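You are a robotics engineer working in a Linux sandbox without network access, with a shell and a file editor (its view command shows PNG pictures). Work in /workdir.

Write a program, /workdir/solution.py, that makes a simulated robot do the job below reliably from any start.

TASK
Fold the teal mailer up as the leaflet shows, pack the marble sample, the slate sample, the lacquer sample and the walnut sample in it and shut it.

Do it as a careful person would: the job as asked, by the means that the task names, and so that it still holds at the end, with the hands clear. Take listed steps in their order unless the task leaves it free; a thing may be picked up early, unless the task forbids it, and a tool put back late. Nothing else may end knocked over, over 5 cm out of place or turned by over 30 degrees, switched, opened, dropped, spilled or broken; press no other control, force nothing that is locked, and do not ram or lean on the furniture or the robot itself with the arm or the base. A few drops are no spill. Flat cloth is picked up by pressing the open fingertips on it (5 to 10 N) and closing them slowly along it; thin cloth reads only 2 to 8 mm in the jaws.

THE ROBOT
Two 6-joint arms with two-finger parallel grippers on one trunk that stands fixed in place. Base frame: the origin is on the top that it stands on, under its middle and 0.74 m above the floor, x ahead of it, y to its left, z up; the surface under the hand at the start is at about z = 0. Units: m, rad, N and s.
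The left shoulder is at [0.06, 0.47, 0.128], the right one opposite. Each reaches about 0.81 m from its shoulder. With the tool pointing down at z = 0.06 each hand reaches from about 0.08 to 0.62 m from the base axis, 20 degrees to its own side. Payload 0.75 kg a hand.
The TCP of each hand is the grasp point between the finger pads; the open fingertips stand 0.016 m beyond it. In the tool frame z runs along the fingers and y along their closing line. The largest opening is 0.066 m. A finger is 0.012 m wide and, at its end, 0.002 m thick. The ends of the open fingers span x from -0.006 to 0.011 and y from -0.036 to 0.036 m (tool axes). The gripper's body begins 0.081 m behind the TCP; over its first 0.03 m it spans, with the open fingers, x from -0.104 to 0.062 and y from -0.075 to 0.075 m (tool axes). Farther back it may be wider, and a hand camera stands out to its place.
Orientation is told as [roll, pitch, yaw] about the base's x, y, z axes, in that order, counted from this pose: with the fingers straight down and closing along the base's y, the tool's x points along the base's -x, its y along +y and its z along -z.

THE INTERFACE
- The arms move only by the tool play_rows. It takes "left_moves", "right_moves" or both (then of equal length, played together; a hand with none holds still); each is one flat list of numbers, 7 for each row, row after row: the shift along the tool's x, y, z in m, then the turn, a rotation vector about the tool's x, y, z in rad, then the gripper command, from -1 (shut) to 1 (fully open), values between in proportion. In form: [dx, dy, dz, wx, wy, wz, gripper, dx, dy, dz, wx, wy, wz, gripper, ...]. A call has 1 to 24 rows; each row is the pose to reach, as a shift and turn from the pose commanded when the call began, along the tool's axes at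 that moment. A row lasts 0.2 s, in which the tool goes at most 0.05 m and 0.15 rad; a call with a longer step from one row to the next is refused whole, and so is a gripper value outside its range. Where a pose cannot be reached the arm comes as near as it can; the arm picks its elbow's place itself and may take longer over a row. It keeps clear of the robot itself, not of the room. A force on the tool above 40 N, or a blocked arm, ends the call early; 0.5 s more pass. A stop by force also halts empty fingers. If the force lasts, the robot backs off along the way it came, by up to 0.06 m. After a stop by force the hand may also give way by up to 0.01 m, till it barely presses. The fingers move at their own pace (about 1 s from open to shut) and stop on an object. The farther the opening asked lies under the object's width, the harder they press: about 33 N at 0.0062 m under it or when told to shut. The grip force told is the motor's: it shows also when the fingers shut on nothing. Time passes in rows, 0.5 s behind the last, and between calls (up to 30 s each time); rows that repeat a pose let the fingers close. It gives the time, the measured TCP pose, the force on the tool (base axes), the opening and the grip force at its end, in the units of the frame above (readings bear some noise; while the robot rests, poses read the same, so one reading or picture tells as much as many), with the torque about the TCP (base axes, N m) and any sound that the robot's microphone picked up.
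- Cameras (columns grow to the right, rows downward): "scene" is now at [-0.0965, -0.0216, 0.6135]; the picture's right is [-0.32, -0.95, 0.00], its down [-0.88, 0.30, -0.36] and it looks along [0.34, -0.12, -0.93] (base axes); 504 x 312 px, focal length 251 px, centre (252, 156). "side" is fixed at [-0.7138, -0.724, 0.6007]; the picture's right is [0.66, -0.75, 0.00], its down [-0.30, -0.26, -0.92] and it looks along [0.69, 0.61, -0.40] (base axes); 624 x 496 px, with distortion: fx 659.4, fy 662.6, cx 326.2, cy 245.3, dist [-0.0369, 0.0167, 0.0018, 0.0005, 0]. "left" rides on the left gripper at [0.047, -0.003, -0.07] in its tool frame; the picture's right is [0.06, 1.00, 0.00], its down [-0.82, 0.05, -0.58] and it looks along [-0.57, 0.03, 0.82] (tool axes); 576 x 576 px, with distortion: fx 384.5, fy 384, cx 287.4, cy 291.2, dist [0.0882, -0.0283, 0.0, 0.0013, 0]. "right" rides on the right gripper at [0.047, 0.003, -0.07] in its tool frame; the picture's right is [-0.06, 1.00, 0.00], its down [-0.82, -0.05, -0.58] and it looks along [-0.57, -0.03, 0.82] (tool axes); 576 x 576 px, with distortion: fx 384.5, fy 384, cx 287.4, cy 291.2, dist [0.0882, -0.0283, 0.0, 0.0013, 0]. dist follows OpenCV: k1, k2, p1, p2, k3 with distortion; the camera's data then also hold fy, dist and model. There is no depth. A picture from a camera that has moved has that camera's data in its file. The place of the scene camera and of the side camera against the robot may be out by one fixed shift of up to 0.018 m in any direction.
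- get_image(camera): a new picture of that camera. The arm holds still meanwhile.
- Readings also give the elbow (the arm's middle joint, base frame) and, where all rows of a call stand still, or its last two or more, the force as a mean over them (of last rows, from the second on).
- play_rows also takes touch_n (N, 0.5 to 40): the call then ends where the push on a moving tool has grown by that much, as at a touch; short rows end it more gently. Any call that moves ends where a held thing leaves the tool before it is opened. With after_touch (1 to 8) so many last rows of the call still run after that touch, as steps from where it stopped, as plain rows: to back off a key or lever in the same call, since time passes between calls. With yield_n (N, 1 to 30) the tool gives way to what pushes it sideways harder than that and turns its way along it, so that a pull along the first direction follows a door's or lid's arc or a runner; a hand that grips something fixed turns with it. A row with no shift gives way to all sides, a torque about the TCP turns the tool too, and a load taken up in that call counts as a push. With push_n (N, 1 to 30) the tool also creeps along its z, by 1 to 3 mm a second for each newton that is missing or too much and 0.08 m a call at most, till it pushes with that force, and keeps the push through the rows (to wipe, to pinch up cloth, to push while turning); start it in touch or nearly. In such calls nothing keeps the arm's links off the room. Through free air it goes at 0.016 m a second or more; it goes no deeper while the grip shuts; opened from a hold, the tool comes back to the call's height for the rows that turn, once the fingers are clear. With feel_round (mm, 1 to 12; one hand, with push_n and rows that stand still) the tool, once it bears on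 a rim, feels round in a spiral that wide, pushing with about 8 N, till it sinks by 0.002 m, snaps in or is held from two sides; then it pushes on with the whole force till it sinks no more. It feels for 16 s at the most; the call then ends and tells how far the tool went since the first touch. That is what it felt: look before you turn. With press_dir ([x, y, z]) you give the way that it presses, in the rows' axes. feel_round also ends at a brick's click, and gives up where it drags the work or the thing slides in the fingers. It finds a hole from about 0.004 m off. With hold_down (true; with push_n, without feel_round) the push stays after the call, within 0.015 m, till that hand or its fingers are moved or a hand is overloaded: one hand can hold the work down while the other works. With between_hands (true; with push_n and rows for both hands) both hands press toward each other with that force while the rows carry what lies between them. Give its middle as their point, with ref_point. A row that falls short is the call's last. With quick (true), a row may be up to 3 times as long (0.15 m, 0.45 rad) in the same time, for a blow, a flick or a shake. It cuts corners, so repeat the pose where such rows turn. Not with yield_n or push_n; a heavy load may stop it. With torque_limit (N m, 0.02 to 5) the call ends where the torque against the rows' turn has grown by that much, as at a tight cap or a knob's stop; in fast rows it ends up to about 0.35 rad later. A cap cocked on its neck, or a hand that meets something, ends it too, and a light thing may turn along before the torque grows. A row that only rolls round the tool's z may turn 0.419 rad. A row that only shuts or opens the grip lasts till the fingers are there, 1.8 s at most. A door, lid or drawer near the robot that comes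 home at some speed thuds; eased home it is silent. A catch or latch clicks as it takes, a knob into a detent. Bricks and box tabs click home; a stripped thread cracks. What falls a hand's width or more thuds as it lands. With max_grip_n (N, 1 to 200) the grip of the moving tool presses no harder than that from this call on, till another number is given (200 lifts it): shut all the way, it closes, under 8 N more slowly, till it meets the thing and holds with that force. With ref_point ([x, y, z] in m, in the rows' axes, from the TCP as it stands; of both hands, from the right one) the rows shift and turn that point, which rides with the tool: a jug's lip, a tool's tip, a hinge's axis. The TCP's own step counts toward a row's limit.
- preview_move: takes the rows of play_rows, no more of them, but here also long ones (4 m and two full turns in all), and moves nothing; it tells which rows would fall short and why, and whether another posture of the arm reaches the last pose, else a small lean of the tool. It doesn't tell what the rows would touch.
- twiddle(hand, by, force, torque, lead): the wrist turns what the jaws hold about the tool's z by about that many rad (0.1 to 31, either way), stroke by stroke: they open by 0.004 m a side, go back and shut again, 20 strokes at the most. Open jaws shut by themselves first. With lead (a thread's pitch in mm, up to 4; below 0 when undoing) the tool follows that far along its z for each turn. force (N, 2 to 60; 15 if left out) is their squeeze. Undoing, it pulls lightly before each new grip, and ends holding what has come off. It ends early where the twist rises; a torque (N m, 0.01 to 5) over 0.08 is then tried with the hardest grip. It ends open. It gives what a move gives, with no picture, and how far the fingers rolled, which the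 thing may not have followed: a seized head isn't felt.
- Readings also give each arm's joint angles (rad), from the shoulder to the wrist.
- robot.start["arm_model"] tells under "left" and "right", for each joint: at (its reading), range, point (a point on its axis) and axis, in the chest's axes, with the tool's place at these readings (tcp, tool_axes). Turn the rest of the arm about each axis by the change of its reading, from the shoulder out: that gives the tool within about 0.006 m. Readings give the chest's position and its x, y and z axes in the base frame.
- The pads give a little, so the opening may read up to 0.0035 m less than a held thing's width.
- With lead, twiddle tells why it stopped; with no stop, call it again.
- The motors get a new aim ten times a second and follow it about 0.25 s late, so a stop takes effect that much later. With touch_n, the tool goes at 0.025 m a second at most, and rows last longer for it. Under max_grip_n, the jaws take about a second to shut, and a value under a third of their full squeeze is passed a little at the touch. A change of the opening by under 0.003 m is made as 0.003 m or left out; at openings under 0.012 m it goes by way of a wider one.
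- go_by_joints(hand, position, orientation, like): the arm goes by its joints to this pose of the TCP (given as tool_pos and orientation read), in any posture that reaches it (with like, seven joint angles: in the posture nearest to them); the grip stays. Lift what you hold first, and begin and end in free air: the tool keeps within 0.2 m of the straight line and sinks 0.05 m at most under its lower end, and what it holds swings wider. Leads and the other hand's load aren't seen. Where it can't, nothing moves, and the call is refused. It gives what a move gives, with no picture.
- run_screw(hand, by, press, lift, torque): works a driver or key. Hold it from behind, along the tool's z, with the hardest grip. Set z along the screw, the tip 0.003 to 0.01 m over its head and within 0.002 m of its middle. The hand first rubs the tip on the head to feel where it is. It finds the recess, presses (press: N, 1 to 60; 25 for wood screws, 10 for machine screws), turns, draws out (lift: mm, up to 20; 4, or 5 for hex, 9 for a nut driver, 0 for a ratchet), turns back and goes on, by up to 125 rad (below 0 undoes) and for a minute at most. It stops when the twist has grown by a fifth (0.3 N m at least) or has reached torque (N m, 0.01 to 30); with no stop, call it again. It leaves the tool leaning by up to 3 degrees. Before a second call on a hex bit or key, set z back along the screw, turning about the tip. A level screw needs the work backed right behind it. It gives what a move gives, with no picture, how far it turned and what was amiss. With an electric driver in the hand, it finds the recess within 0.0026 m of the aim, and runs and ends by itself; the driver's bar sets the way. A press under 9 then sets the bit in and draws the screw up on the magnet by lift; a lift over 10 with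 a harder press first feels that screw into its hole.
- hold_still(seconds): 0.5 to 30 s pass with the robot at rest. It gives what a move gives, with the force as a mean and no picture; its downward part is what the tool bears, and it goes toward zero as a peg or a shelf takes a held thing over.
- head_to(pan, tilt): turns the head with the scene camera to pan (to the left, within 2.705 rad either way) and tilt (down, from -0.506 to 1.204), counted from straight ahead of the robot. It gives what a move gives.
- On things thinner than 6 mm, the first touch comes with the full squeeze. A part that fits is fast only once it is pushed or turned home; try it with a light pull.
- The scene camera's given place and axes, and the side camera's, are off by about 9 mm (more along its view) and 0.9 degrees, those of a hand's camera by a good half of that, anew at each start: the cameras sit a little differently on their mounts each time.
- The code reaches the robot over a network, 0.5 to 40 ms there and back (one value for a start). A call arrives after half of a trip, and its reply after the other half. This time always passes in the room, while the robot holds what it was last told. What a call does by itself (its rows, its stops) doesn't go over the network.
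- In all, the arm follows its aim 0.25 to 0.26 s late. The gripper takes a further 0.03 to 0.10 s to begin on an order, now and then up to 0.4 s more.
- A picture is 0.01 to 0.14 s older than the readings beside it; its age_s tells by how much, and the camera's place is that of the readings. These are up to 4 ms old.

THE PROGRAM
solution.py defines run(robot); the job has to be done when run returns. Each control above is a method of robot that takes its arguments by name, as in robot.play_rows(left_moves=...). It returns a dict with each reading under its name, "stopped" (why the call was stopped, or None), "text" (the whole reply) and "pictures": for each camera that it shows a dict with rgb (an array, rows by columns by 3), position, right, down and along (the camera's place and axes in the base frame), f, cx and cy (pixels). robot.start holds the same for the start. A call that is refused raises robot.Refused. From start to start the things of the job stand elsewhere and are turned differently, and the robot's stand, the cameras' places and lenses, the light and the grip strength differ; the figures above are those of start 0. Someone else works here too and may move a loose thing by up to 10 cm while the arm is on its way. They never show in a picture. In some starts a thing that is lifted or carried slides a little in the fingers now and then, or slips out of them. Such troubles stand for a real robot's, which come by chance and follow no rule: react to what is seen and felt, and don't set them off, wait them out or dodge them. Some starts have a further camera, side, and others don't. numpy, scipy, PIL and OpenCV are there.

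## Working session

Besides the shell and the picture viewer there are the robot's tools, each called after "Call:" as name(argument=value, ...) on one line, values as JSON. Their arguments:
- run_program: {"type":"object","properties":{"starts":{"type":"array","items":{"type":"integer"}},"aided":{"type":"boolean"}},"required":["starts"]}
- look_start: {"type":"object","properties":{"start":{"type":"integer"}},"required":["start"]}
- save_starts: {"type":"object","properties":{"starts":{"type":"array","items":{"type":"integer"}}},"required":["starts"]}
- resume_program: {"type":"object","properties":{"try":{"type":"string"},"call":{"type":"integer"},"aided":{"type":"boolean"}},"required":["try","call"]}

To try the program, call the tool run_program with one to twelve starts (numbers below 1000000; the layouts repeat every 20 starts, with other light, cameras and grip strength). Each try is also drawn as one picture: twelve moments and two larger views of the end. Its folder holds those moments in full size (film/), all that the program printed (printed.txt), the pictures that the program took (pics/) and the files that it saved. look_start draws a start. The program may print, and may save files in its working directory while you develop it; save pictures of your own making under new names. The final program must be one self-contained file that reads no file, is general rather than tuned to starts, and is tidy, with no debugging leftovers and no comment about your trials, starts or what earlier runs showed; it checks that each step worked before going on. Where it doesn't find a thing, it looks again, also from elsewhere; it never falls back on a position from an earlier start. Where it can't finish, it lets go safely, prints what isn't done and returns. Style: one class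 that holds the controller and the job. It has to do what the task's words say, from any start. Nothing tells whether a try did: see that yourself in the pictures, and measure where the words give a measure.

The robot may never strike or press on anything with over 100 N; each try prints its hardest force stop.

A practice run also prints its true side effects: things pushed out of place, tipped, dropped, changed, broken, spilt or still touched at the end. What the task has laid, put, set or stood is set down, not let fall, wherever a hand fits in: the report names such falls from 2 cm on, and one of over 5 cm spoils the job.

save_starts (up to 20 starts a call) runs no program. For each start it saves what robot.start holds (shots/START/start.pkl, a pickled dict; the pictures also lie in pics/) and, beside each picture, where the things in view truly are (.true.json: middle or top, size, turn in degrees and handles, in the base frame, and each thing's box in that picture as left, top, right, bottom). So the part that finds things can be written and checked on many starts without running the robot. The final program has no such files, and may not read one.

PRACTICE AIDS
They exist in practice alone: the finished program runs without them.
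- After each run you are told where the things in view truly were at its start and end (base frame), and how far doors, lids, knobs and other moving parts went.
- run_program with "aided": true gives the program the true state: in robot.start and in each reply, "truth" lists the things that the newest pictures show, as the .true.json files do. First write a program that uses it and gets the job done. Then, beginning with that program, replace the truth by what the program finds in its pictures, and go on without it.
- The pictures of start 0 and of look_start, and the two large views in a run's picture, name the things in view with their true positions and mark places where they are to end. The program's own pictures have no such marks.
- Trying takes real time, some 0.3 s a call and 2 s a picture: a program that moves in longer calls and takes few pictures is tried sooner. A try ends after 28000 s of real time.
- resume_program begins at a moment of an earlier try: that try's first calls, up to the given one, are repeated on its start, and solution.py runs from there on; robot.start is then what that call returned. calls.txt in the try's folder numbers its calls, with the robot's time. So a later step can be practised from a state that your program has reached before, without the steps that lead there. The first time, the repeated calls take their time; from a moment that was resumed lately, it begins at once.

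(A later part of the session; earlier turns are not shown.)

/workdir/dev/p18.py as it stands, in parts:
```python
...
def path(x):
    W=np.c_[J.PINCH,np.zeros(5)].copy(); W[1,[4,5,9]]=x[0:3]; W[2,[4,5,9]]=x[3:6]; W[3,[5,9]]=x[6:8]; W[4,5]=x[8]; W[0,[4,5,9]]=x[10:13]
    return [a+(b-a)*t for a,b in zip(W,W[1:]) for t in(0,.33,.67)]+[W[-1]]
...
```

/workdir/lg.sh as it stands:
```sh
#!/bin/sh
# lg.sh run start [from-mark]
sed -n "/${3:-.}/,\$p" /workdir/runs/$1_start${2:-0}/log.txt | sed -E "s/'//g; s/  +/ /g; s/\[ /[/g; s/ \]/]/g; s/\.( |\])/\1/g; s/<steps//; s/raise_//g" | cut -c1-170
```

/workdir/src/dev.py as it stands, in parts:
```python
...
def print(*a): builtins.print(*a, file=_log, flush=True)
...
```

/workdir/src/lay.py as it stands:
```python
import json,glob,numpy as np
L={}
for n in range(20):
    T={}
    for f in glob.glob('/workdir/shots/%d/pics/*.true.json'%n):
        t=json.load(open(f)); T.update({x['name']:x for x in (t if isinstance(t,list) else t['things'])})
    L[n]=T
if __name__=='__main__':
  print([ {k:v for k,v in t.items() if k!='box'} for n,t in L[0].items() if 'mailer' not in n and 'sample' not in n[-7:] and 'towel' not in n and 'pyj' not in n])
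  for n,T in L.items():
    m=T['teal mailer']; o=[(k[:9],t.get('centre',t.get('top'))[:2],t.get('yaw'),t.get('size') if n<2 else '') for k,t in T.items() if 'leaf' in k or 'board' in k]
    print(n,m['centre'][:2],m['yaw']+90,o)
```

```bash
cd /workdir; wc -l dev/*.py; cat dev/job2.py
```

```text
    52 dev/aid1.py
    59 dev/base0.py
    63 dev/base1.py
    45 dev/calfit.py
    33 dev/calfit2.py
   168 dev/core1.py
     5 dev/d1.py
    28 dev/exp14.py
    18 dev/exp16.py
    18 dev/exp18.py
    27 dev/exp19.py
    31 dev/exp20.py
    35 dev/exp21.py
    11 dev/exp22.py
    24 dev/exp25.py
     8 dev/exp26.py
    22 dev/exp27.py
    25 dev/exp28.py
     6 dev/exp29.py
     6 dev/exp31.py
     6 dev/exp32.py
    12 dev/exp33.py
    17 dev/exp34.py
    12 dev/exp36.py
     5 dev/exp38.py
     7 dev/exp40.py
     9 dev/exp41.py
     8 dev/exp42.py
     8 dev/exp43.py
    11 dev/exp44.py
    11 dev/exp45.py
     5 dev/exp47.py
     9 dev/exp49.py
    11 dev/exp51.py
     4 dev/exp55.py
     7 dev/exp56.py
     7 dev/exp57.py
     5 dev/exp58.py
     6 dev/exp59.py
     9 dev/exp60.py
     3 dev/exp61.py
     6 dev/exp62.py
    49 dev/fake.py
    57 dev/fit0.py
   100 dev/job1.py
   288 dev/job2.py
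    27 dev/kin.py
    21 dev/lay.py
    47 dev/model1.py
    16 dev/p1.py
    14 dev/p10.py
    11 dev/p11.py
    29 dev/p12.py
    20 dev/p13.py
    32 dev/p14.py
    18 dev/p15.py
    20 dev/p16.py
    29 dev/p17.py
    16 dev/p18.py
    30 dev/p19.py
    13 dev/p2.py
    35 dev/p20.py
    32 dev/p21.py
    12 dev/p3.py
    13 dev/p4.py
    13 dev/p5.py
    17 dev/p6.py
    19 dev/p7.py
    19 dev/p8.py
     5 dev/p9.py
   135 dev/plan.py
    12 dev/rec.py
    21 dev/trk.py
    16 dev/trk2.py
    16 dev/trk3.py
    16 dev/trk4.py
    18 dev/vis0.py
  2098 total
CREASE = 2.4
WIDE = .06
def touching(point, normal, tilt, heading, roll, opening=0.):
    T = hand(point, tilt, heading, roll); n = -T[:3, :3].T @ normal
    return T @ shift(-A([.006 * np.tanh(3 * n[0]), (opening / 2 + .002) * np.tanh(3 * n[1]), 0]))
class Job(Aid):
    def look(s, tag='', cams=('scene',)): s.tr(tag, cams)
    def body(s, h, q, opening):
        a = s.arm[h]; T = s.fk(h, q)[0]; parts = balls(opening)
        elbow = at(turn(a.axis[0], q[0] - a.zero[0], a.point[0]) @ turn(a.axis[1], q[1] - a.zero[1], a.point[1]), a.point[2])
        return np.r_[at(T, parts[:, :3]), np.linspace(at(T, -.2 * Z), elbow, 8)], np.r_[parts[:, 3], [.04] * 8]
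    def surroundings(s, h, floor=0.):
        frames = A([inv(F) for F in unfold(s.B, s.ang).values()]); o = HANDS[h == 'left']
        others, sizes = s.body(o, s.arm[o].q + s.arm[o].offset, s.arm[o].opening); foot = s.arm[h].point[0]
        def room(q, opening):
            P, r = s.body(h, q, opening); x, y, z = P.T
            local = P @ frames[:, :3, :3].transpose(0, 2, 1) + frames[:, None, :3, 3]
            outside = (local[:, :, :2] @ BORDERS[:, :, :2].transpose(0, 2, 1) + BORDERS[:, None, :, 2]).max(2).clip(0)
            own = np.hypot(x - foot[0], y - foot[1]); own[-6:] = 1
            distances = [np.hypot(outside, local[:, :, 2] - CARD / 2).min(0), z - floor - .06 * (abs(y - .2) > .32), to_segment(P, 0 * Z, A([-.1, 0, .6])) - .05,
                         np.maximum(.39 + .35 * z - x, np.maximum(z - .27, abs(y - .13) - .33)), np.maximum(own - .07, z - .16),
                         (np.linalg.norm(P[:, None] - others, axis=2) - sizes).min(1) - .01]
            return min((np.min(distances, 0) - r).min(), (2.75 - q[2]) * .2, (q[4] - .1) * .2, (3.05 - abs(q[5])) * .2, np.hypot(*(P[-8] - foot)[:2]) - .12)
        return room
    def travel(s, h, goal, opening=0., retreat=.04 * Z, approach=.04 * Z):
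        a = s.arm[h]; s.go(h, shift(retreat) @ a.goal, load=(0, 0, 0), exact=None)
        start, end = a.q + a.offset, s.posture(h, shift(approach) @ goal); room = s.surroundings(h); width = max(opening, a.opening)
        pace = A([12, 12, 10, 7, 7, 6]); lo, hi = a.range.T; ends = [min(room(q, width), .03) for q in (start, end)]
        def route(vias):
            knots = [start, *np.clip(vias, lo + .1, hi - .1), end]
            return np.concatenate([np.linspace(p, q, 2 + int(max(abs(q - p) * pace)))[1:] for p, q in zip(knots, knots[1:])])
        def cost(vias):
            path = route(vias); k = np.arange(1, len(path) + 1) * .008
            wanted = np.minimum(np.minimum(ends[0] + k, ends[1] + k[::-1] - .008), .03)
            return (np.maximum(wanted - [room(q, width) for q in path], 0) ** 2).sum() * 1e4 + .01 * len(path)
        best = np.linspace(start, end, 4)[1:3]; least = cost(best); chance = np.random.default_rng(0)
        for trial in range(250):
            if least < .01 * len(route(best)) + .15: break
            vias = best + chance.normal(size=(chance.integers(1, 3), 6)) * (.25, .25, .25, .4, .3, .6) * chance.random()
            if (value := cost(vias)) < least: best, least = vias, value
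        print('route', h, 'cost %.2f trials %d rows %d ends' % (least, trial, len(route(best))), A(ends).round(3))
        return s.play(**{h: [(s.fk(h, q)[0], opening, (0, 0, 0)) for q in route(best)]})
    def bear(s, h, goal, force):
        s.go(h, shift(Z * .012) @ goal, exact=True)
        s.go(h, shift(-Z * .001) @ goal, step=.005, load=(0, 0, -6))
        z = s.where(h)[2, 3] - goal[2, 3]
        s.lean_on(h, force)
        return z
    def lean_on(s, h, force):
        a = s.arm[h]; a.q = s.joints(h); a.goal = s.where(h); a.trim = np.zeros(6); load = min(force, 6)
        a.slack = -np.tanh(s.fk(h, a.q + a.offset)[1][2] / .02)
        while True:
            s.play(**{h: [(a.goal, None, (0, 0, -load))]}); felt = np.linalg.norm(s.last[h + '_wrist_force'])
            if load >= force or felt > 29: break
            load = min(force, load + 6, load + (33 - felt) / 1.3)
        s.show(h, 'lean %.0f' % load)
    def hold(s, h, u, v, tilt, heading, force=15, roll=-90, opening=WIDE, travel=True, **way):
        goal = s.B @ touching(mm(u, v, 3), Z, tilt, heading, roll, opening)
        if travel: s.travel(h, goal, opening, **way)
        s.bear(h, goal, force)
    def slide(s, target, hands=HANDS, force=8, tries=3):
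        before = {h: s.arm[h].load.copy() for h in hands}
        for _ in range(tries):
            if len(hands) == 1: target = pose(s.B[:3, :3], target[:3, 3])
            d = gap(s.B, target)
            if np.linalg.norm(d[:2]) < .009 and abs(d[5]) < .06: break
            end = blend(s.B, target, 1.2); paths = {}
            n = 2 + int(max(np.linalg.norm(d[:3]) / .012, abs(d[5]) / .05))
            for h in hands:
                G = inv(s.B) @ shift(gap(s.arm[h].goal, s.where(h))[:3] * (1, 1, 0)) @ s.arm[h].goal
                way = at(end @ G, TIP) - at(s.B @ G, TIP); way /= max(np.linalg.norm(way), .01)
                paths[h] = [(blend(s.B, end, k / n) @ G, None, force * (.6 * way - Z)) for k in range(1, n + 1)] + [(end @ G, None, -force * Z)]
            s.play(**paths); s.look('slid')
            for h in hands: s.show(h, 'slid')
        for h in hands: s.lean_on(h, -before[h][2])
    def pry(s, h, name, edge, tilt, heading, roll, push, top, travel=True):
        p = PANELS[name]; inward = np.cross(p.axis, Z); radius = (p.hinge - edge) @ inward + .003 * ('inner' in name); R = s.B[:3, :3]
        P = lambda point: s.B @ hand(point, tilt, heading, roll, -(JAW / 2 + .001) * np.cos(rad(roll)))
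        start = P(edge - inward * .012)
        if travel: s.travel(h, start, JAW)
        z = s.bear(h, start, 5)
        s.go(h, P(edge + Z * z), step=.005, load=R @ (push * inward - 5 * Z)); s.show(h, 'slid')
        rows = []
        for t in rad(np.arange(0, top + 1, 2.)):
            out, up = -inward * np.cos(t) + Z * np.sin(t), inward * np.sin(t) + Z * np.cos(t)
            rows.append((P(edge + Z * z + (inward + out) * radius), None, R @ (-push * out + .2 * push * up * min(1, 3 * t))))
        s.play(**{h: rows}); s.show(h, 'pried'); s.look('pried', ('scene', h))
        s.go(h, shift(R @ (-inward * .025)) @ s.arm[h].goal, load=(0, 0, 0), exact=None)
        return z
    def ear_grip(s, B, wall, ear, slant, finger=0.):
        F = unfold(B, {'back wall': wall, 'right back ear': ear})['right back ear']
        return F @ tool(mm(104, -113, 1.5), A([-np.sin(rad(slant)), np.cos(rad(slant)), 0]), Z, TIP + Y * finger)
    def raise_back_wall(s):
        s.go('left', s.arm['left'].goal, load=(0, 0, -15))
        s.pry('right', 'right back ear', mm(92, -152, 0), 49, 112, 0, 5, 52); s.look('off', ('scene', 'right'))
        if s.ang['right back ear'] < 10: return
        w = JAW; P = lambda v: s.B @ hand(mm(104, v, 4), 47, 112, 0, -w / 2 - .001)
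        s.go('right', P(-170), w, exact=True); s.go('right', P(-122), step=.008)
        s.go('right', s.ear_grip(s.B, 0, 52, 15, -w / 2 - .002), step=.008)
        s.play(right=[(s.ear_grip(s.B, 0, 52, 15, -k * (w / 2 + .002)), w * k, None) for k in (.85, .7, .55, .4, .25, .1, 0, 0, 0)]); s.show('right', 'grip')
        s.mark('gripped')
        s.turn_by_ear()
    def swing_wall(s, first, last, rest, way, end=None, force=None):
        left, right = [], []; start = s.B; end = start if end is None else end; holder = inv(start) @ s.arm['left'].goal
        drag = gap(start, end)[:3]; drag /= max(np.linalg.norm(drag), .02)
        n = 3 + int(max(abs(last - first) / 5, np.linalg.norm(gap(start, end)[:3]) / .01))
        for k in np.linspace(0, 1, n):
            t = first + (last - first) * k; B = blend(start, end, k); F = unfold(B, {'back wall': t})['back wall']
            left.append((B @ holder, None, force and force * (.6 * drag * (k < 1) - Z)))
            push = CREASE * .19 * rad(np.clip(t - rest, 0, .43 * t + 6)) / .052 * np.interp(t, [125, 150], [1, 1.3])
            right.append((s.ear_grip(B, t, *ramp(t, way)), None, push * (F[:3, 2] - .5 * F[:3, 0]) + 2 * drag * (k < 1)))
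        s.play(right=right, **({'left': left} if force else {})); s.B = end; s.show('right', 'swung %d' % last)
    def turn_by_ear(s):
        s.swing_wall(0, 90, 0, [(0, 52, 15), (15, 46, 20), (30, 34, 26), (45, 16, 33), (60, 0, 37), (75, -12, 40), (90, -20, 42)]); s.look('90', ('scene', 'right'))
        way = [(50, 3, 35), (90, -20, 42), (141, -26, 46), (158, -41, 42)]
        s.swing_wall(90, 52, 50, way)
        s.swing_wall(52, 52, 50, way, place(.205, .205, 0), 7); s.look('carried')
        s.hold('left', -108, -50, 44, 0, 12, 180, 0); s.look('held'); s.mark('held')
        s.overfold()
    def overfold(s):
        way = [(50, 3, 35), (90, -20, 42), (141, -26, 46), (158, -41, 42)]
        s.swing_wall(52, 156, 50, way); s.look('157', ('scene', 'right'))
        s.wait(9); s.show('right'); s.show('left'); s.look('dwelt', ('scene', 'right'))
        s.swing_wall(156, 92, 95, [(90, -15, 40), (157, -41, 42)]); s.look('back')
        s.play(right=[(s.ear_grip(s.B, 90, e, 38), None, (0, 0, 0)) for e in range(-10, 60, 8)]); s.wait(4); s.show('right'); s.look('ear')
        s.play(right=[(s.ear_grip(s.B, 90, e, 38), None, (0, 0, 0)) for e in (46, 38, 30)])
        s.go('right', s.arm['right'].goal, .03, hold=2); s.look('open', ('scene', 'right'))
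        s.go('right', s.arm['right'].goal @ shift(-Z * .05)); s.go('right', shift(-Y * .05) @ s.arm['right'].goal, 0); s.look('released', ('scene', 'right'))
    def pusher(s, name, spot, knots, angle):
        F = unfold(np.eye(4), {**s.ang, name: angle})[name]
        local = at(F, mm(*spot, 0)); local[2] = max(local[2], .006)
        return s.B @ touching(local, -F[:3, 2], *ramp(angle, knots))
    def crease(s, h, name, spot, knots, start, target, top):
        p = PANELS[name]; radius = abs((p.hinge - mm(*spot, 0)) @ np.cross(p.axis, Z)); length = np.ptp(p.outline @ p.axis[:2])
        for attempt in range(3):
            rest = s.ang[name]
            def row(t, bend):
                normal = unfold(s.B, {**s.ang, name: t})[name][:3, 2]
                return s.pusher(name, spot, knots, t), None, normal * CREASE * length * rad(np.clip(bend, 0, .42 * t + 5)) / radius
            s.play(**{h: [row(t, t - rest) for t in np.linspace(start, top, 2 + int((top - start) / 6))]})
            s.insist(h); s.wait(5); s.insist(h); s.wait(4); s.show(h, 'dwelt'); s.look('at %.0f' % top, ('scene', h))
            start = .63 * top - 12
            s.play(**{h: [row(t, t - start - 8) for t in np.linspace(top, start, 9)]}); s.look('rest ' + name, ('scene', h))
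            if s.ang[name] > target - 3 or s.ang[name] < target - 25 or s.arm[HANDS[h == 'left']].load[2] == 0: return
            top += (target - s.ang[name]) / .63
    def front_wall(s):
        s.slide(place(.25, .21, 0), ['left'])
        s.hold('right', 5, -112, 42, 85, 22, 0, 0, approach=mm(0, -40, 40)); s.look('held')
        s.pry('left', 'front wall', mm(-124, -72, 0), 54, -6, 180, 9, 50); s.look('front off', ('scene', 'left'))
        if s.ang['front wall'] < 5: return
        knots = [(0, 45, -6, 180), (100, 45, -6, 180), (146, 32, -6, 180), (160, 28, -6, 180)]; spot = (-113, -72)
        s.go('left', shift(s.B[:3, :3] @ mm(-22, 0, 0)) @ s.pusher('front wall', spot, knots, 5), 0, exact=True)
        s.crease('left', 'front wall', spot, knots, 5, 85, 145)
        s.go('left', shift(s.B[:3, :3] @ mm(-30, 0, 50)) @ s.arm['left'].goal)
    def grip_front(s, h='left'):
        k = SIDE[h]; goal = s.B @ hand(mm(-61.3, 50 if k > 0 else -42, 33), 12 if k > 0 else 28, -90 * k, 90 * k)
        s.travel(h, goal, .05, approach=.06 * Z); s.go(h, goal, exact=True); s.go(h, goal, 0, hold=4); s.show(h, 'gripped')
        if k > 0: s.lean_on(h, 15); s.look('front gripped')
    SWEEPS = {'right back ear': [(19, 79.5, -145, 34, 76, 144), (65, 79.5, -138, 34, 56, 150), (148, 79.5, -138, 31, 50, 115)],
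              'right front ear': [(-16, -79.5, -145, 30, 49, -128), (65, -79.5, -135, 30, 63, -106), (140, -79.5, -135, 35, 98, -85)],
              'left back ear': [(-16, 79.5, 145, 53, -92, -23), (65, 79.5, 138, 47, -90, -1), (148, 79.5, 138, 48, -75, -4)],
              'left front ear': [(-16, -79.5, 145, 20, -72, 102), (65, -79.5, 135, 21, -90, 91), (140, -79.5, 135, 38, -92, 90)],
              'left lid wing': [(0, 190, 133, 70, -96, 86), (70, 190, 130, 71, -95, 86), (145, 190, 128, 70, -90, 86)],
              'right lid wing': [(0, 190, -133, 72, 98, 96), (70, 190, -130, 72, 96, 93), (145, 190, -128, 73, 89, 92)]}
    def pushing(s, name, angle, bend=0., behind=0.):
        p = PANELS[name]; u, v, *way = ramp(angle, s.SWEEPS[name]); F = unfold(np.eye(4), {**s.ang, name: angle})[name]
        radius = abs((p.hinge - mm(u, v, 0)) @ np.cross(p.axis, Z)); length = np.ptp(p.outline @ p.axis[:2])
        force = CREASE * length * rad(np.clip(bend, 0, max(0, .42 * angle + 5))) / radius
        return s.B @ touching(at(F, mm(u, v, -behind)), -F[:3, 2], *way), None, s.B[:3, :3] @ F[:3, 2] * force
    def sweep(s, h, name, top, dwell=9):
        rest = s.ang[name]; goal = s.pushing(name, rest, behind=12 if 'ear' in name else 16)[0]
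        s.travel(h, goal, 0, approach=-.06 * goal[:3, 2], retreat=0 * Z); s.go(h, goal @ shift(-Z * .03), exact=True); s.go(h, goal, step=.012); s.show(h, 'behind')
        s.play(**{h: [s.pushing(name, rest, behind=6)] + [s.pushing(name, t, t - rest) for t in np.linspace(rest, top, 2 + int((top - rest) / 6))]})
        s.insist(h)
        if dwell: s.wait(dwell / 2); s.insist(h); s.wait(dwell / 2)
        s.show(h, 'dwelt'); s.look('at %.0f' % top, ('scene', h))
        back = min(top, .63 * top + 20)
        s.play(**{h: [s.pushing(name, t, t - back + 20) for t in np.linspace(top, back, 6)]})
        s.go(h, s.arm[h].goal @ shift(-Z * .075), step=.008, load=(0, 0, 0), exact=None); s.look('rest ' + name, ('scene', h))
    def fold_ear(s, h, end, top=None):
        s.sweep(h, '%s %s ear' % (h, end), top or (150 if end == 'back' else 143))
    def roller(s, h, outer, top, inner, reach, tilt, forward, opening, inward, down, roll=0):
        k = SIDE[h]; way = lambda t: A([0, k * np.cos(rad(t)), np.sin(rad(t))]); hinge = mm(-10 - 10 * (tilt - 2) / 53, k * 98.3, 1.5)
        total = outer + top + inner; normal = way(total + 90)
        point = hinge + .063 * way(outer) + .0068 * way(outer + top) + reach / 1000 * way(total) - .0015 * normal
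        point -= normal * (58 - reach) / 1000 * np.tan(rad(max(0, 110 - tilt - total)))
        along = lean(tilt, -90 * k) * np.cos(rad(forward)) + X * np.sin(rad(forward))
        closing = spin(along * rad(roll * k)) @ lean(tilt + 90, -90 * k); opening /= 1000
        if outer == 90: opening = min(opening, ((hinge - point)[1] * k + .002) / abs(closing[1])) if tilt < 54 else opening
        return s.B @ tool(point, along, -k * closing, TIP - k * Y * opening / 2), opening, s.B[:3, :3] @ A([0, -k * inward, -down])
    RAISE = A([(0, 0, 36, 46, 44, 0, 0, 0, 0), (0, 6, 42, 46, 45, 0, 0, 1, 0), (20, 11, 50, 44, 45, 0, 0, 1.5, 0), (50, 12, 52, 42, 45, 0, 0, 2, 1), (70, 12, 52, 42, 45, 0, 0, 2, 1)])
    CORNER = A([(22, 0, 26, 4, 48, 0, 10, 0, 0), (45, 2, 26, 4, 52, 0, 22, 1, 0), (70, 4, 28, 4, 55, 0, 24, 2, 0), (90, 10, 30, 4, 55, 0, 24, 5, 2), (90, 45, 35, 4, 55, 0, 24, 9, 9), (90, 70, 35, 4, 55, 0, 24, 7, 16),
              (90, 90, 35, 7, 55, 0, 23, 5, 20)])
    PINCH = A([(90, 90, 35, 7, 55, 0, 23, 5, 20), (90, 89, 37, 12, 40, 9, 66, 5, 5), (90, 88, 42, 20, 16, 20, 66, 4, 3), (90, 88, 50, 42, 4, 26, 66, 3, 1), (90, 90, 68, 35, 0, 26, 66, 1, 0)])
    def stroke(s, h, way, watch=True):
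        for a, b in zip(way, way[1:]):
            ok = s.play(**{h: [s.roller(h, *(a + (b - a) * t)) for t in np.linspace(0, 1, 7)[1:]]})
            if watch: s.show(h, str(b[:4])); s.look('', ('scene', h))
    def side_wall(s, h):
        k = SIDE[h]; R = s.B[:3, :3]
        under = s.B @ hand(mm(-20, k * 212, 8), 45, -90 * k, 90 + 90 * k)
        s.travel(h, shift(R @ mm(0, k * 25, 0)) @ under, 0, R @ mm(-20, k * 10, 0)); s.go(h, shift(R @ mm(0, k * 25, 0)) @ under, exact=True); s.go(h, under, step=.008)
        s.stroke(h, s.RAISE, False); s.wait(3); s.look('raised')
        s.go(h, s.roller(h, 15, 0, 26, 42, 45, 0, 0, 0, 0)[0], step=.02, load=(0, 0, 0)); s.look('released')
        first, opening, _ = s.roller(h, *s.CORNER[0]); s.go(h, shift(R @ mm(0, k * 10, 0)) @ first, opening); s.go(h, first, exact=True); s.mark('half')
        s.stroke(h, s.CORNER); s.wait(8); s.look('dwelt', ('scene', h)); s.mark('corner')
        s.pinch(h)
    def pinch(s, h):
        s.stroke(h, s.PINCH); k = SIDE[h]; G = s.roller(h, 90, 90, 90, 32, 0, 26, 66, 0, 0)[0]
        rock = lambda t: turn(s.B[:3, 0], -k * rad(t), at(G, TIP)) @ G
        for attempt in range(3):
            s.play(**{h: [(shift(Z * t / 5000) @ rock(t), 0, Z * t / 5) for t in (0, 0, 2, 4, 6, 8, 10, 12, 14, 14)]}); s.show(h, 'pinched'); s.look('pinched', ('scene', h))
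            if s.last[h + '_grip_width'] < .013: break
            s.go(h, s.arm[h].goal, s.last[h + '_grip_width'] + .006, load=(0, 0, 0), hold=1); s.go(h, G); s.look('eased', ('scene', h))
        s.play(**{h: [(rock(t), 0, (0, 0, 0)) for t in (10, 6, 2, 2)]}); s.show(h, 'level'); s.look('level', ('scene', h))
        s.go(h, G, .04, hold=2); s.go(h, G @ shift(-Z * .06)); s.look('let go', ('scene', h)); s.mark('rolled')
    def carry(s, h, target):
        G = inv(s.B) @ s.where(h); s.go(h, target @ G, step=.015, load=(0, 0, -1), exact=True); s.look('carried'); s.lean_on(h, 18)
    def nudge(s, h):
        k = SIDE[h]; name = h + ' lid wing'; R = s.B[:3, :3]
        def behind(wall):
            F = unfold(np.eye(4), {**s.ang, 'back wall': wall})[name]
            return s.B @ touching(at(F, mm(185, k * 120, -3)), -F[:3, 2], 62, -k * 78, 180)
        first = s.ang['back wall'] - 7; away = R @ mm(0, k * 40, 0)
        s.travel(h, shift(away) @ behind(first), 0, approach=away / 2); s.go(h, behind(first), exact=None)
        s.go(h, behind(94), step=.015, hold=3); s.look('nudged')
        s.go(h, behind(78), step=.008); s.go(h, shift(away) @ behind(78)); s.look('let be')

    def let_go(s, h, opening=.04, back=.06):
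        a = s.arm[h]; s.go(h, a.goal, load=(0, 0, 0), exact=None); s.go(h, a.goal, opening, hold=2, exact=None); s.go(h, a.goal @ shift(-Z * back), exact=None)
    def grip_lid(s, h):
        k = SIDE[h]; u = at(unfold(np.eye(4), s.ang)['lid'], mm(238, 0, 1.5))[0] * 1000
        goal = s.B @ hand(mm(u, 0 if k > 0 else -12, 185), 10 if k > 0 else 25, -90 * k, 90)
        s.travel(h, goal, .05, approach=-.09 * goal[:3, 2]); s.go(h, goal, exact=True); s.go(h, goal, 0, hold=4); s.show(h, 'gripped')
        s.lean_on(h, 9); s.look('lid gripped', ('scene', h))
    def fold_wing(s, h, top=145):
        other = HANDS[h == 'left']; s.grip_lid(other); s.sweep(h, h + ' lid wing', top); s.let_go(other, .04, .09); s.look('wing done', ('scene', h))
    def turn_tuck(s):
        F = lambda t: unfold(s.B, {**s.ang, 'tuck flap': t})['tuck flap']
        G = tool(mm(270, 20, 1.5), A([-np.cos(rad(35)), -np.sin(rad(35)), 0]), -Z); rest = s.ang['tuck flap']; goal = F(rest) @ G
        row = lambda t, bend: (F(t) @ G, 0, s.B[:3, 0] * CREASE * .166 * rad(np.clip(bend, 0, .42 * t + 5)) / .12)
        s.travel('left', goal, .05, approach=-.06 * goal[:3, 2]); s.go('left', goal, exact=True); s.go('left', goal, 0, hold=4); s.show('left', 'gripped')
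        s.play(left=[row(t, t - rest) for t in np.linspace(rest, 95, 17)]); s.wait(8); s.show('left', 'turned'); s.look('turned', ('scene', 'left'))
        s.play(left=[row(t, t - 55) for t in np.linspace(95, 55, 8)]); s.let_go('left', .03, .06); s.look('tuck free', ('scene', 'left'))
    def steady(s):
        goal = s.B @ hand(mm(-38, -91, 66), 35, 90, 90)
        s.travel('right', goal, 0); s.bear('right', goal, 10); s.look('steadied', ('scene', 'right'))
    def astride(s, point, tilt, opening, finger):
        closing = A([np.cos(rad(tilt)), 0, np.sin(rad(tilt))]); along = np.cross(Y, closing) * np.cos(rad(12)) - Y * np.sin(rad(12))
        return s.B @ tool(point, along, closing, TIP + finger * Y * opening / 2)
    def fork(s, lid, tuck, tilt, reach, down):
        frames = unfold(np.eye(4), {'back wall': 90, 'lid': lid, 'tuck flap': tuck}); F = frames['lid']
        point = at(frames['tuck flap'], mm(244.1 + reach, 10, 0))
        opening = (at(F, mm(200, 0, 0)) - point) @ F[:3, 2] / (A([np.cos(rad(tilt)), 0, np.sin(rad(tilt))]) @ F[:3, 2])
        return s.astride(point, tilt, opening, -1), opening, -Z * down
    def shut_lid(s, top=112):
        rest = s.ang['tuck flap']; first, opening, _ = s.fork(0, rest, 0, 43, 0)
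        s.travel('left', shift(Z * .015) @ first, opening, retreat=0 * Z); s.go('left', shift(Z * .015) @ first, exact=True)
        way = A([(0, rest, 0, 43, 0), (0, 90, 0, 43, 5), (0, top, 0, 42, 5), (25, top, 0, 42, 4), (46, 112, 13, 40, 4), (56, 112, 20, 39, 4), (61, 112, 23, 38, 4), (67, 110, 26, 37, 4)])
        for a, b in zip(way, way[1:]):
            s.play(left=[s.fork(*(a + (b - a) * t)) for t in np.linspace(0, 1, 7)[1:]]); s.show('left', str(b)); s.look('shutting', ('scene', 'left'))
            if b[0] == 46: s.go('right', s.arm['right'].goal @ shift(-Z * .08), load=(0, 0, 0))
        a = s.arm['left']; opening = a.opening; lid = lambda t: unfold(np.eye(4), {'back wall': 90, 'lid': t})['lid']
        spot = at(inv(s.B @ lid(67)) @ a.goal, TIP + Y * opening / 2); rows = []
        for t in np.linspace(67, 92, 14):
            tilt, wide = ramp(t, [(67, 26, opening), (76, 0, JAW)])
            rows.append((s.astride(at(lid(t), spot), tilt, wide, 1), wide, -Z * 5))
        s.play(left=rows); s.show('left', 'down'); s.look('down', ('scene', 'left'))
        s.lean_on('left', 12); s.wait(8); s.look('pressed', ('scene', 'left'))
        s.go('left', shift(Z * .08) @ s.arm['left'].goal, step=.008, load=(0, 0, 0)); s.look('shut', ('scene', 'left')); s.wait(20); s.look('shut', ('scene', 'left'))
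    def grasp_for(s, centre, yaw):
        room = s.surroundings('right', -1); found = []
        for quarter in range(4):
            for tilt in (0, 12, -12, 22, 32):
                goal = hand(centre - Z * (.004 - abs(tilt) / 20000), tilt, yaw + 90 * quarter, 90); q = s.posture('right', goal)
                miss = np.linalg.norm(gap(s.fk('right', q)[0], goal))
                found.append((min(room(q, JAW), .03) - miss - .012 * (quarter % 2) - abs(tilt - 5) / 5000, goal, tilt, .04 + .01 * (quarter % 2)))
        return max(found, key=lambda f: f[0])
    def pack(s, name, back, left):
        t = s.T[name + ' sample']; score, goal, tilt, length = s.grasp_for(A(t['centre']), t['yaw']); print(name, 'score', score, tilt, length)
        s.travel('right', goal, JAW, approach=-.09 * goal[:3, 2], retreat=0 * Z); s.go('right', goal @ shift(-Z * .03), exact=True); s.go('right', goal, step=.01, exact=True)
        s.go('right', goal, 0, hold=4); s.show('right', 'took'); width = s.last['right_grip_width']
        leaning = 24 * back; slope = rad(abs(leaning - tilt)); u = (.052 - length / 2) if back else (length / 2 - .042)
        point = A([u, .035 if left else -.036, .004 + length / 2 * np.sin(slope) + .008 * np.cos(slope) - .004])
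        goal = s.B @ turn(X, rad(9 * left), point) @ hand(point + Z * .004 * left, leaning, 0, 90)
        s.travel('right', goal, 0, retreat=.07 * Z, approach=.09 * Z); s.go('right', shift(Z * .06) @ goal, exact=True); s.show('right', 'above')
        s.go('right', goal, step=.012); s.show('right', 'down'); s.go('right', goal, width + .009, hold=2); s.go('right', shift(Z * .09) @ goal, step=.02)
        s.look('packed', ('scene', 'right')); t = s.T[name + ' sample']; print('   in box', at(inv(s.B), t['centre']) * 1000, t['yaw'], t['tilt'])
```

```bash
cd /workdir; cat dev/exp59.py dev/exp60.py dev/exp61.py dev/exp62.py dev/exp57.py dev/exp58.py; python3 src/lay.py | cut -c1-330; python3 -c "
import sys; sys.path.insert(0,'src')
from lay import L
for n in range(20):
    print(n,[(k[:3],[round(x*1000) for x in t['centre'][:2]],t['yaw']) for k,t in L[n].items() if k.endswith('sample')])
print(L[0]['marble sample'])
"; nproc
```

```text
def run(robot):
    s=Job(robot,('056_start0','placed')); s.look('start')
    s.go('left',shift(mm(0,60,0))@s.arm['left'].goal)
    for i,n in enumerate(('marble','slate','lacquer','walnut')): s.pack(n,i<2,i%2==0)
    s.mark('packed')
FAKE={}
def run(robot):
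    s=Job(robot,('059_start0','packed')); s.look('start')
    s.fold_wing('left'); s.mark('wing')
    s.go('left',shift(mm(0,60,0))@s.arm['left'].goal); s.go('right',shift(mm(0,-150,0))@s.arm['right'].goal)
    s.fold_wing('right'); s.mark('wings')
    s.go('left',shift(mm(0,80,0))@s.arm['left'].goal)
    s.steady(); s.turn_tuck(); s.pinch_tuck(); s.mark('pinched')
    s.shut_lid(0); s.mark('shut')
FAKE={'rest left lid wing':{'left lid wing':86},'rest right lid wing':{'right lid wing':86},'turned':{'tuck flap':95},'tuck free':{'tuck flap':55},'forked':[{'tuck flap':90},{'tuck flap':130},{'tuck flap':172}],'open':{'tuck flap':104},'shutting':[{'lid':a} for a in (42, 54, 60, 66, 78, 90)],'down':{'lid':90}}
def run(robot):
    s=Job(robot,('060_start0','pinched')); s.look('start')
    s.shut_lid(113); s.mark('shut')
def run(robot):
    s=Job(robot,('060_start0','wings')); s.look('start')
    s.go('left',shift(mm(0,80,0))@s.arm['left'].goal)
    s.steady(); s.turn_tuck(); s.mark('turned')
    s.shut_lid(); s.mark('shut')
FAKE={'turned':{'tuck flap':95},'tuck free':{'tuck flap':55},'shutting':[{'lid':a,'tuck flap':112} for a in (0,0,25,46,56,61,67)],'down':{'lid':90}}
def run(robot):
    s=Job(robot,('056_start0','wings')); s.look('start')
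    s.go('left',shift(mm(0,80,0))@s.arm['left'].goal)
    s.steady()
    s.turn_tuck(); s.mark('turned')
    s.pinch_tuck(); s.mark('tucked')
FAKE={'turned':{'tuck flap':95},'tuck free':{'tuck flap':55},'tuck rest':{'tuck flap':100}}
def run(robot):
    s=Job(robot,('057_start0','turned')); s.look('start')
    s.pinch_tuck()
    s.shut_lid(); s.mark('shut')
FAKE={'forked':[{'tuck flap':90},{'tuck flap':130},{'tuck flap':172}],'shutting':[{'lid':a,'tuck flap':b} for a,b,_,_ in Job.SHUTTING[1:]],'down':{'lid':90}}
[{'name': 'sample board', 'centre': [0.098, -0.274, 0.005], 'size': [0.17, 0.2, 0.009], 'yaw': 176.0, 'tilt': 0, 'foot_top_z': [0.0, 0.009]}]
0 [0.125, 0.146] -2.0 [('sample bo', [0.098, -0.274], 176.0, [0.17, 0.2, 0.009])]
1 [0.065, 0.177] 5.0 [('mailer le', [0.532, 0.238], -100.0, [0.42, 0.193, 0.265]), ('sample bo', [0.083, -0.159], -95.0, [0.17, 0.2, 0.009])]
2 [0.103, 0.174] -13.0 [('mailer le', [0.534, 0.164], -83.0, ''), ('sample bo', [0.224, -0.167], -176.0, '')]
3 [0.12, 0.161] -16.0 [('mailer le', [0.522, 0.028], -106.0, '')]
4 [0.047, 0.176] -23.0 [('mailer le', [0.471, 0.101], -85.0, ''), ('sample bo', [0.183, -0.16], 171.0, '')]
5 [0.035, 0.182] 18.0 [('mailer le', [0.544, 0.041], -90.0, ''), ('sample bo', [0.195, -0.172], 6.0, '')]
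6 [0.119, 0.174] -28.0 [('mailer le', [0.524, 0.154], -90.0, '')]
7 [0.047, 0.174] -17.0 [('mailer le', [0.551, 0.221], -96.0, ''), ('sample bo', [0.094, -0.163], -82.0, '')]
8 [0.07, 0.159] 0.0 [('mailer le', [0.525, 0.18], -98.0, '')]
9 [0.108, 0.172] 11.0 [('mailer le', [0.55, 0.104], -99.0, '')]
10 [0.126, 0.152] -13.0 [('mailer le', [0.538, 0.097], -89.0, '')]
11 [0.132, 0.177] -16.0 [('sample bo', [0.119, -0.262], -23.0, ''), ('mailer le', [0.557, 0.12], -100.0, '')]
12 [0.109, 0.161] 2.0 [('mailer le', [0.52, 0.201], -96.0, '')]
13 [0.139, 0.148] -16.0 [('mailer le', [0.558, 0.026], -86.0, '')]
14 [0.101, 0.172] -2.0 [('sample bo', [0.107, -0.227], -154.0, ''), ('mailer le', [0.539, 0.18], -85.0, '')]
15 [0.112, 0.177] -27.0 [('mailer le', [0.533, 0.171], -74.0, '')]
16 [0.149, 0.155] -12.0 [('sample bo', [0.072, -0.288], -6.0, ''), ('mailer le', [0.557, 0.135], -79.0, '')]
17 [0.041, 0.184] -19.0 [('mailer le', [0.544, 0.195], -73.0, ''), ('sample bo', [0.066, -0.25], 126.0, '')]
18 [0.113, 0.184] 13.0 [('mailer le', [0.552, 0.213], -89.0, ''), ('sample bo', [0.209, -0.181], 102.0, '')]
19 [0.13, 0.177] 33.0 [('mailer le', [0.53, 0.095], -107.0, '')]
0 [('mar', [141, -230], 179.0), ('sla', [56, -318], 179.0), ('lac', [63, -225], 173.0), ('wal', [134, -324], 173.0)]
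1 [('mar', [39, -116], -92.0), ('sla', [126, -202], -92.0), ('lac', [33, -194], -98.0), ('wal', [133, -124], -98.0)]
2 [('mar', [260, -118], -173.0), ('sla', [189, -216], -173.0), ('lac', [182, -123], -179.0), ('wal', [266, -211], -179.0)]
3 [('mar', [151, -228], 0.0), ('sla', [233, -138], 0.0), ('lac', [229, -232], -6.0), ('wal', [155, -135], -6.0)]
4 [('mar', [229, -119], 174.0), ('sla', [137, -200], 174.0), ('lac', [151, -108], 168.0), ('wal', [214, -212], 168.0)]
5 [('mar', [161, -223], 9.0), ('sla', [229, -121], 9.0), ('lac', [239, -215], 3.0), ('wal', [151, -129], 3.0)]
6 [('mar', [74, -129], -96.0), ('sla', [154, -221], -96.0), ('lac', [62, -206], -102.0), ('wal', [167, -144], -102.0)]
7 [('mar', [42, -130], -79.0), ('sla', [146, -195], -79.0), ('lac', [53, -208], -85.0), ('wal', [135, -118], -85.0)]
8 [('mar', [123, -212], 163.0), ('sla', [17, -272], 163.0), ('lac', [50, -184], 157.0), ('wal', [90, -300], 157.0)]
9 [('mar', [89, -131], -77.0), ('sla', [195, -192], -77.0), ('lac', [102, -208], -83.0), ('wal', [182, -116], -83.0)]
10 [('mar', [125, -174], -155.0), ('sla', [88, -290], -155.0), ('lac', [53, -203], -161.0), ('wal', [160, -261], -161.0)]
11 [('mar', [65, -290], -20.0), ('sla', [174, -235], -20.0), ('lac', [137, -321], -26.0), ('wal', [102, -204], -26.0)]
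12 [('mar', [35, -335], 21.0), ('sla', [80, -222], 21.0), ('lac', [109, -311], 15.0), ('wal', [6, -246], 15.0)]
13 [('mar', [68, -225], -120.0), ('sla', [105, -341], -120.0), ('lac', [25, -290], -126.0), ('wal', [147, -276], -126.0)]
14 [('mar', [121, -168], -151.0), ('sla', [93, -287], -151.0), ('lac', [51, -202], -157.0), ('wal', [163, -252], -157.0)]
15 [('mar', [1, -223], -75.0), ('sla', [109, -279], -75.0), ('lac', [17, -299], -81.0), ('wal', [93, -203], -81.0)]
16 [('mar', [28, -331], -3.0), ('sla', [115, -245], -3.0), ('lac', [106, -339], -9.0), ('wal', [38, -237], -9.0)]
17 [('mar', [126, -253], 129.0), ('sla', [5, -246], 129.0), ('lac', [81, -190], 123.0), ('wal', [50, -309], 123.0)]
18 [('mar', [263, -210], 105.0), ('sla', [155, -153], 105.0), ('lac', [247, -134], 99.0), ('wal', [171, -229], 99.0)]
19 [('mar', [158, -219], 145.0), ('sla', [38, -245], 145.0), ('lac', [97, -171], 139.0), ('wal', [100, -293], 139.0)]
{'name': 'marble sample', 'centre': [0.141, -0.23, 0.014], 'size': [0.04, 0.05, 0.016], 'yaw': 179.0, 'tilt': 0, 'foot_top_z': [0.006, 0.022]}
2
```

View /workdir/start0/pics/000_side.png

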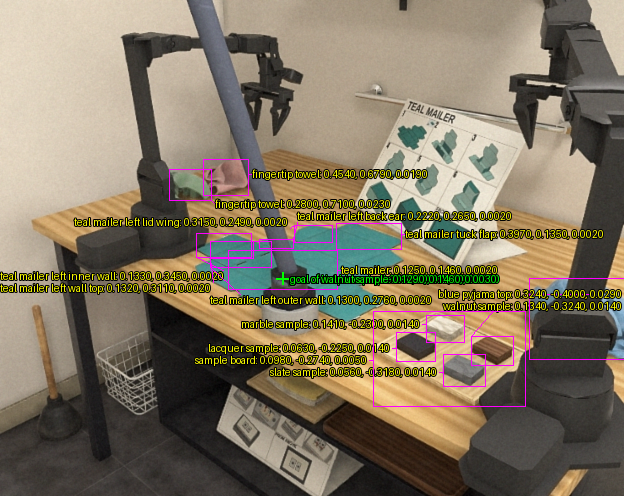

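```bash
cd /workdir; grep -h -o "heard[^\\]\{0,90\}" runs/0[4-6]*/log.txt runs/0[4-6]*/printed.txt 2>/dev/null | sed -E 's/[0-9.]+/N/g' | sort | uniq -c | sort -rn | head; ./lg.sh 064 19 "MARK fold_ears_right" | tail -28; ls runs/059_start0/pics | head -30
```

```text
      2 heard: click, click
L 300 carry<fold_side [269 190 -1] e [4.2 -2.1 -0.7] s75 rfe 89(-6) 
L 308 approach<straighten_back_wall [269 189 -1] e [4.7 -2.4 -0.2] s73 r25 lbe -18(+16) rfe 89(-6) 
L 314 straighten_back_wall<fold_side [269 189 -1] e [3.6 -2.5 -0.6] s77 r46 bwa 89(+1) lbe -18(+16) 
L 318 approach<fold_side [269 189 -1] e [4.6 -1.9 -0.7] s76 r68 lbe -18(+16) 
 at 324 (0, 6, 42) r tip [-19.3 -202 30.1] err [-1.1 0.7 -2.9] F 3 w 0.0
 at 325 (20, 11, 50) r tip [-18 -171.2 69.7] err [0.1 0.4 -0.1] F 5 w 0.0
 at 326 (50, 12, 52) r tip [-17.3 -126 94.3] err [0.8 0.2 -0.5] F 8 w 0.0
 at 327 (70, 12, 52) r tip [-17.3 -92.1 98.2] err [0.7 0.6 -0.6] F 6 w 0.0
L 331 fold_side [269 189 -1] e [4.5 -2.8 -0.6] s71 r33 rowa 39(+2) rfe 89(-6) 
 at 334 (45, 2, 26) r tip [-19.4 -155.9 44.4] err [0 1 -1.3] F 1 w 22.9
 at 335 (70, 4, 28) r tip [-19.5 -129.1 61.7] err [0.5 0.1 0.1] F 6 w 22.9
 at 336 (90, 10, 30) r tip [-19.5 -103.2 64.6] err [0.4 -0.7 -0.8] F 13 w 22.7
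 at 337 (90, 45, 35) r tip [-20 -94.2 60.8] err [-0 2.5 -0.9] F 11 w 23.7
 at 338 (90, 70, 35) r tip [-20.1 -93.5 50.7] err [-0.2 1.2 -6.4] F 11 w 24.4
 at 339 (90, 90, 35) r tip [-20.1 -92.4 49.2] err [-0.2 -0.7 -2.9] F 23 w 25.4
L 341 fold_side [270 190 -1] e [4.7 -2.4 -0.9] s78 rwat 99(-9) rowa 90(-8) rfe 90(-5) riwa 35(+1) rbe 92(-7) 
 at 342 (90, 89, 37) r tip [-19.2 -92.1 46.3] err [-1.9 -1.4 -4.2] F 13 w 23.9
 at 343 (90, 88, 42) r tip [-17.4 -89.1 42.6] err [-4.5 -1.1 -6.7] F 16 w 24.4
 at 344 (90, 88, 50) r tip [-11.9 -80.8 27.5] err [-1.5 0.7 -5.7] F 19 w 38.6
 !! 345 roll<latch_side stopped in row 6 (right hand): the held thing left the tool
 at 346 (90, 90, 68) r tip [-9.9 -88.4 27.4] err [-0.2 0.4 -5.2] F 6 w 20.4
 at 347 pinched r tip [-12.7 -93.7 32.5] err [-3 1.6 -2.7] F 13 w 13.1
 at 350 pinched r tip [-10 -93.5 37.3] err [-0.5 1.7 2] F 13 w 12.5
 at 352 level r tip [-11.2 -96 35] err [-1.4 -0.8 2.5] F 20 w 8.7
L 356 latch_side<fold_side [270 189 -1] e [4.9 -3.4 -0.5] s74 r96 rwat 78(+4) riwa 101(-3) rbe 90(-5) 
FAILED fold_side [right] RuntimeError(the tabs of the right wall have not clicked) 
L 359 steps [270 189 -1] e [4.4 -3.2 -0.5] s73 l84 r96 rbe 90(-5) 
MARK failed call 360 t 550.9
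598_scene.json
598_scene.png
619_scene.json
619_scene.png
620_right.json
620_right.png
634_scene.json
634_scene.png
635_right.json
635_right.png
657_scene.json
657_scene.png
658_right.json
658_right.png
677_scene.json
677_scene.png
678_right.json
678_right.png
```

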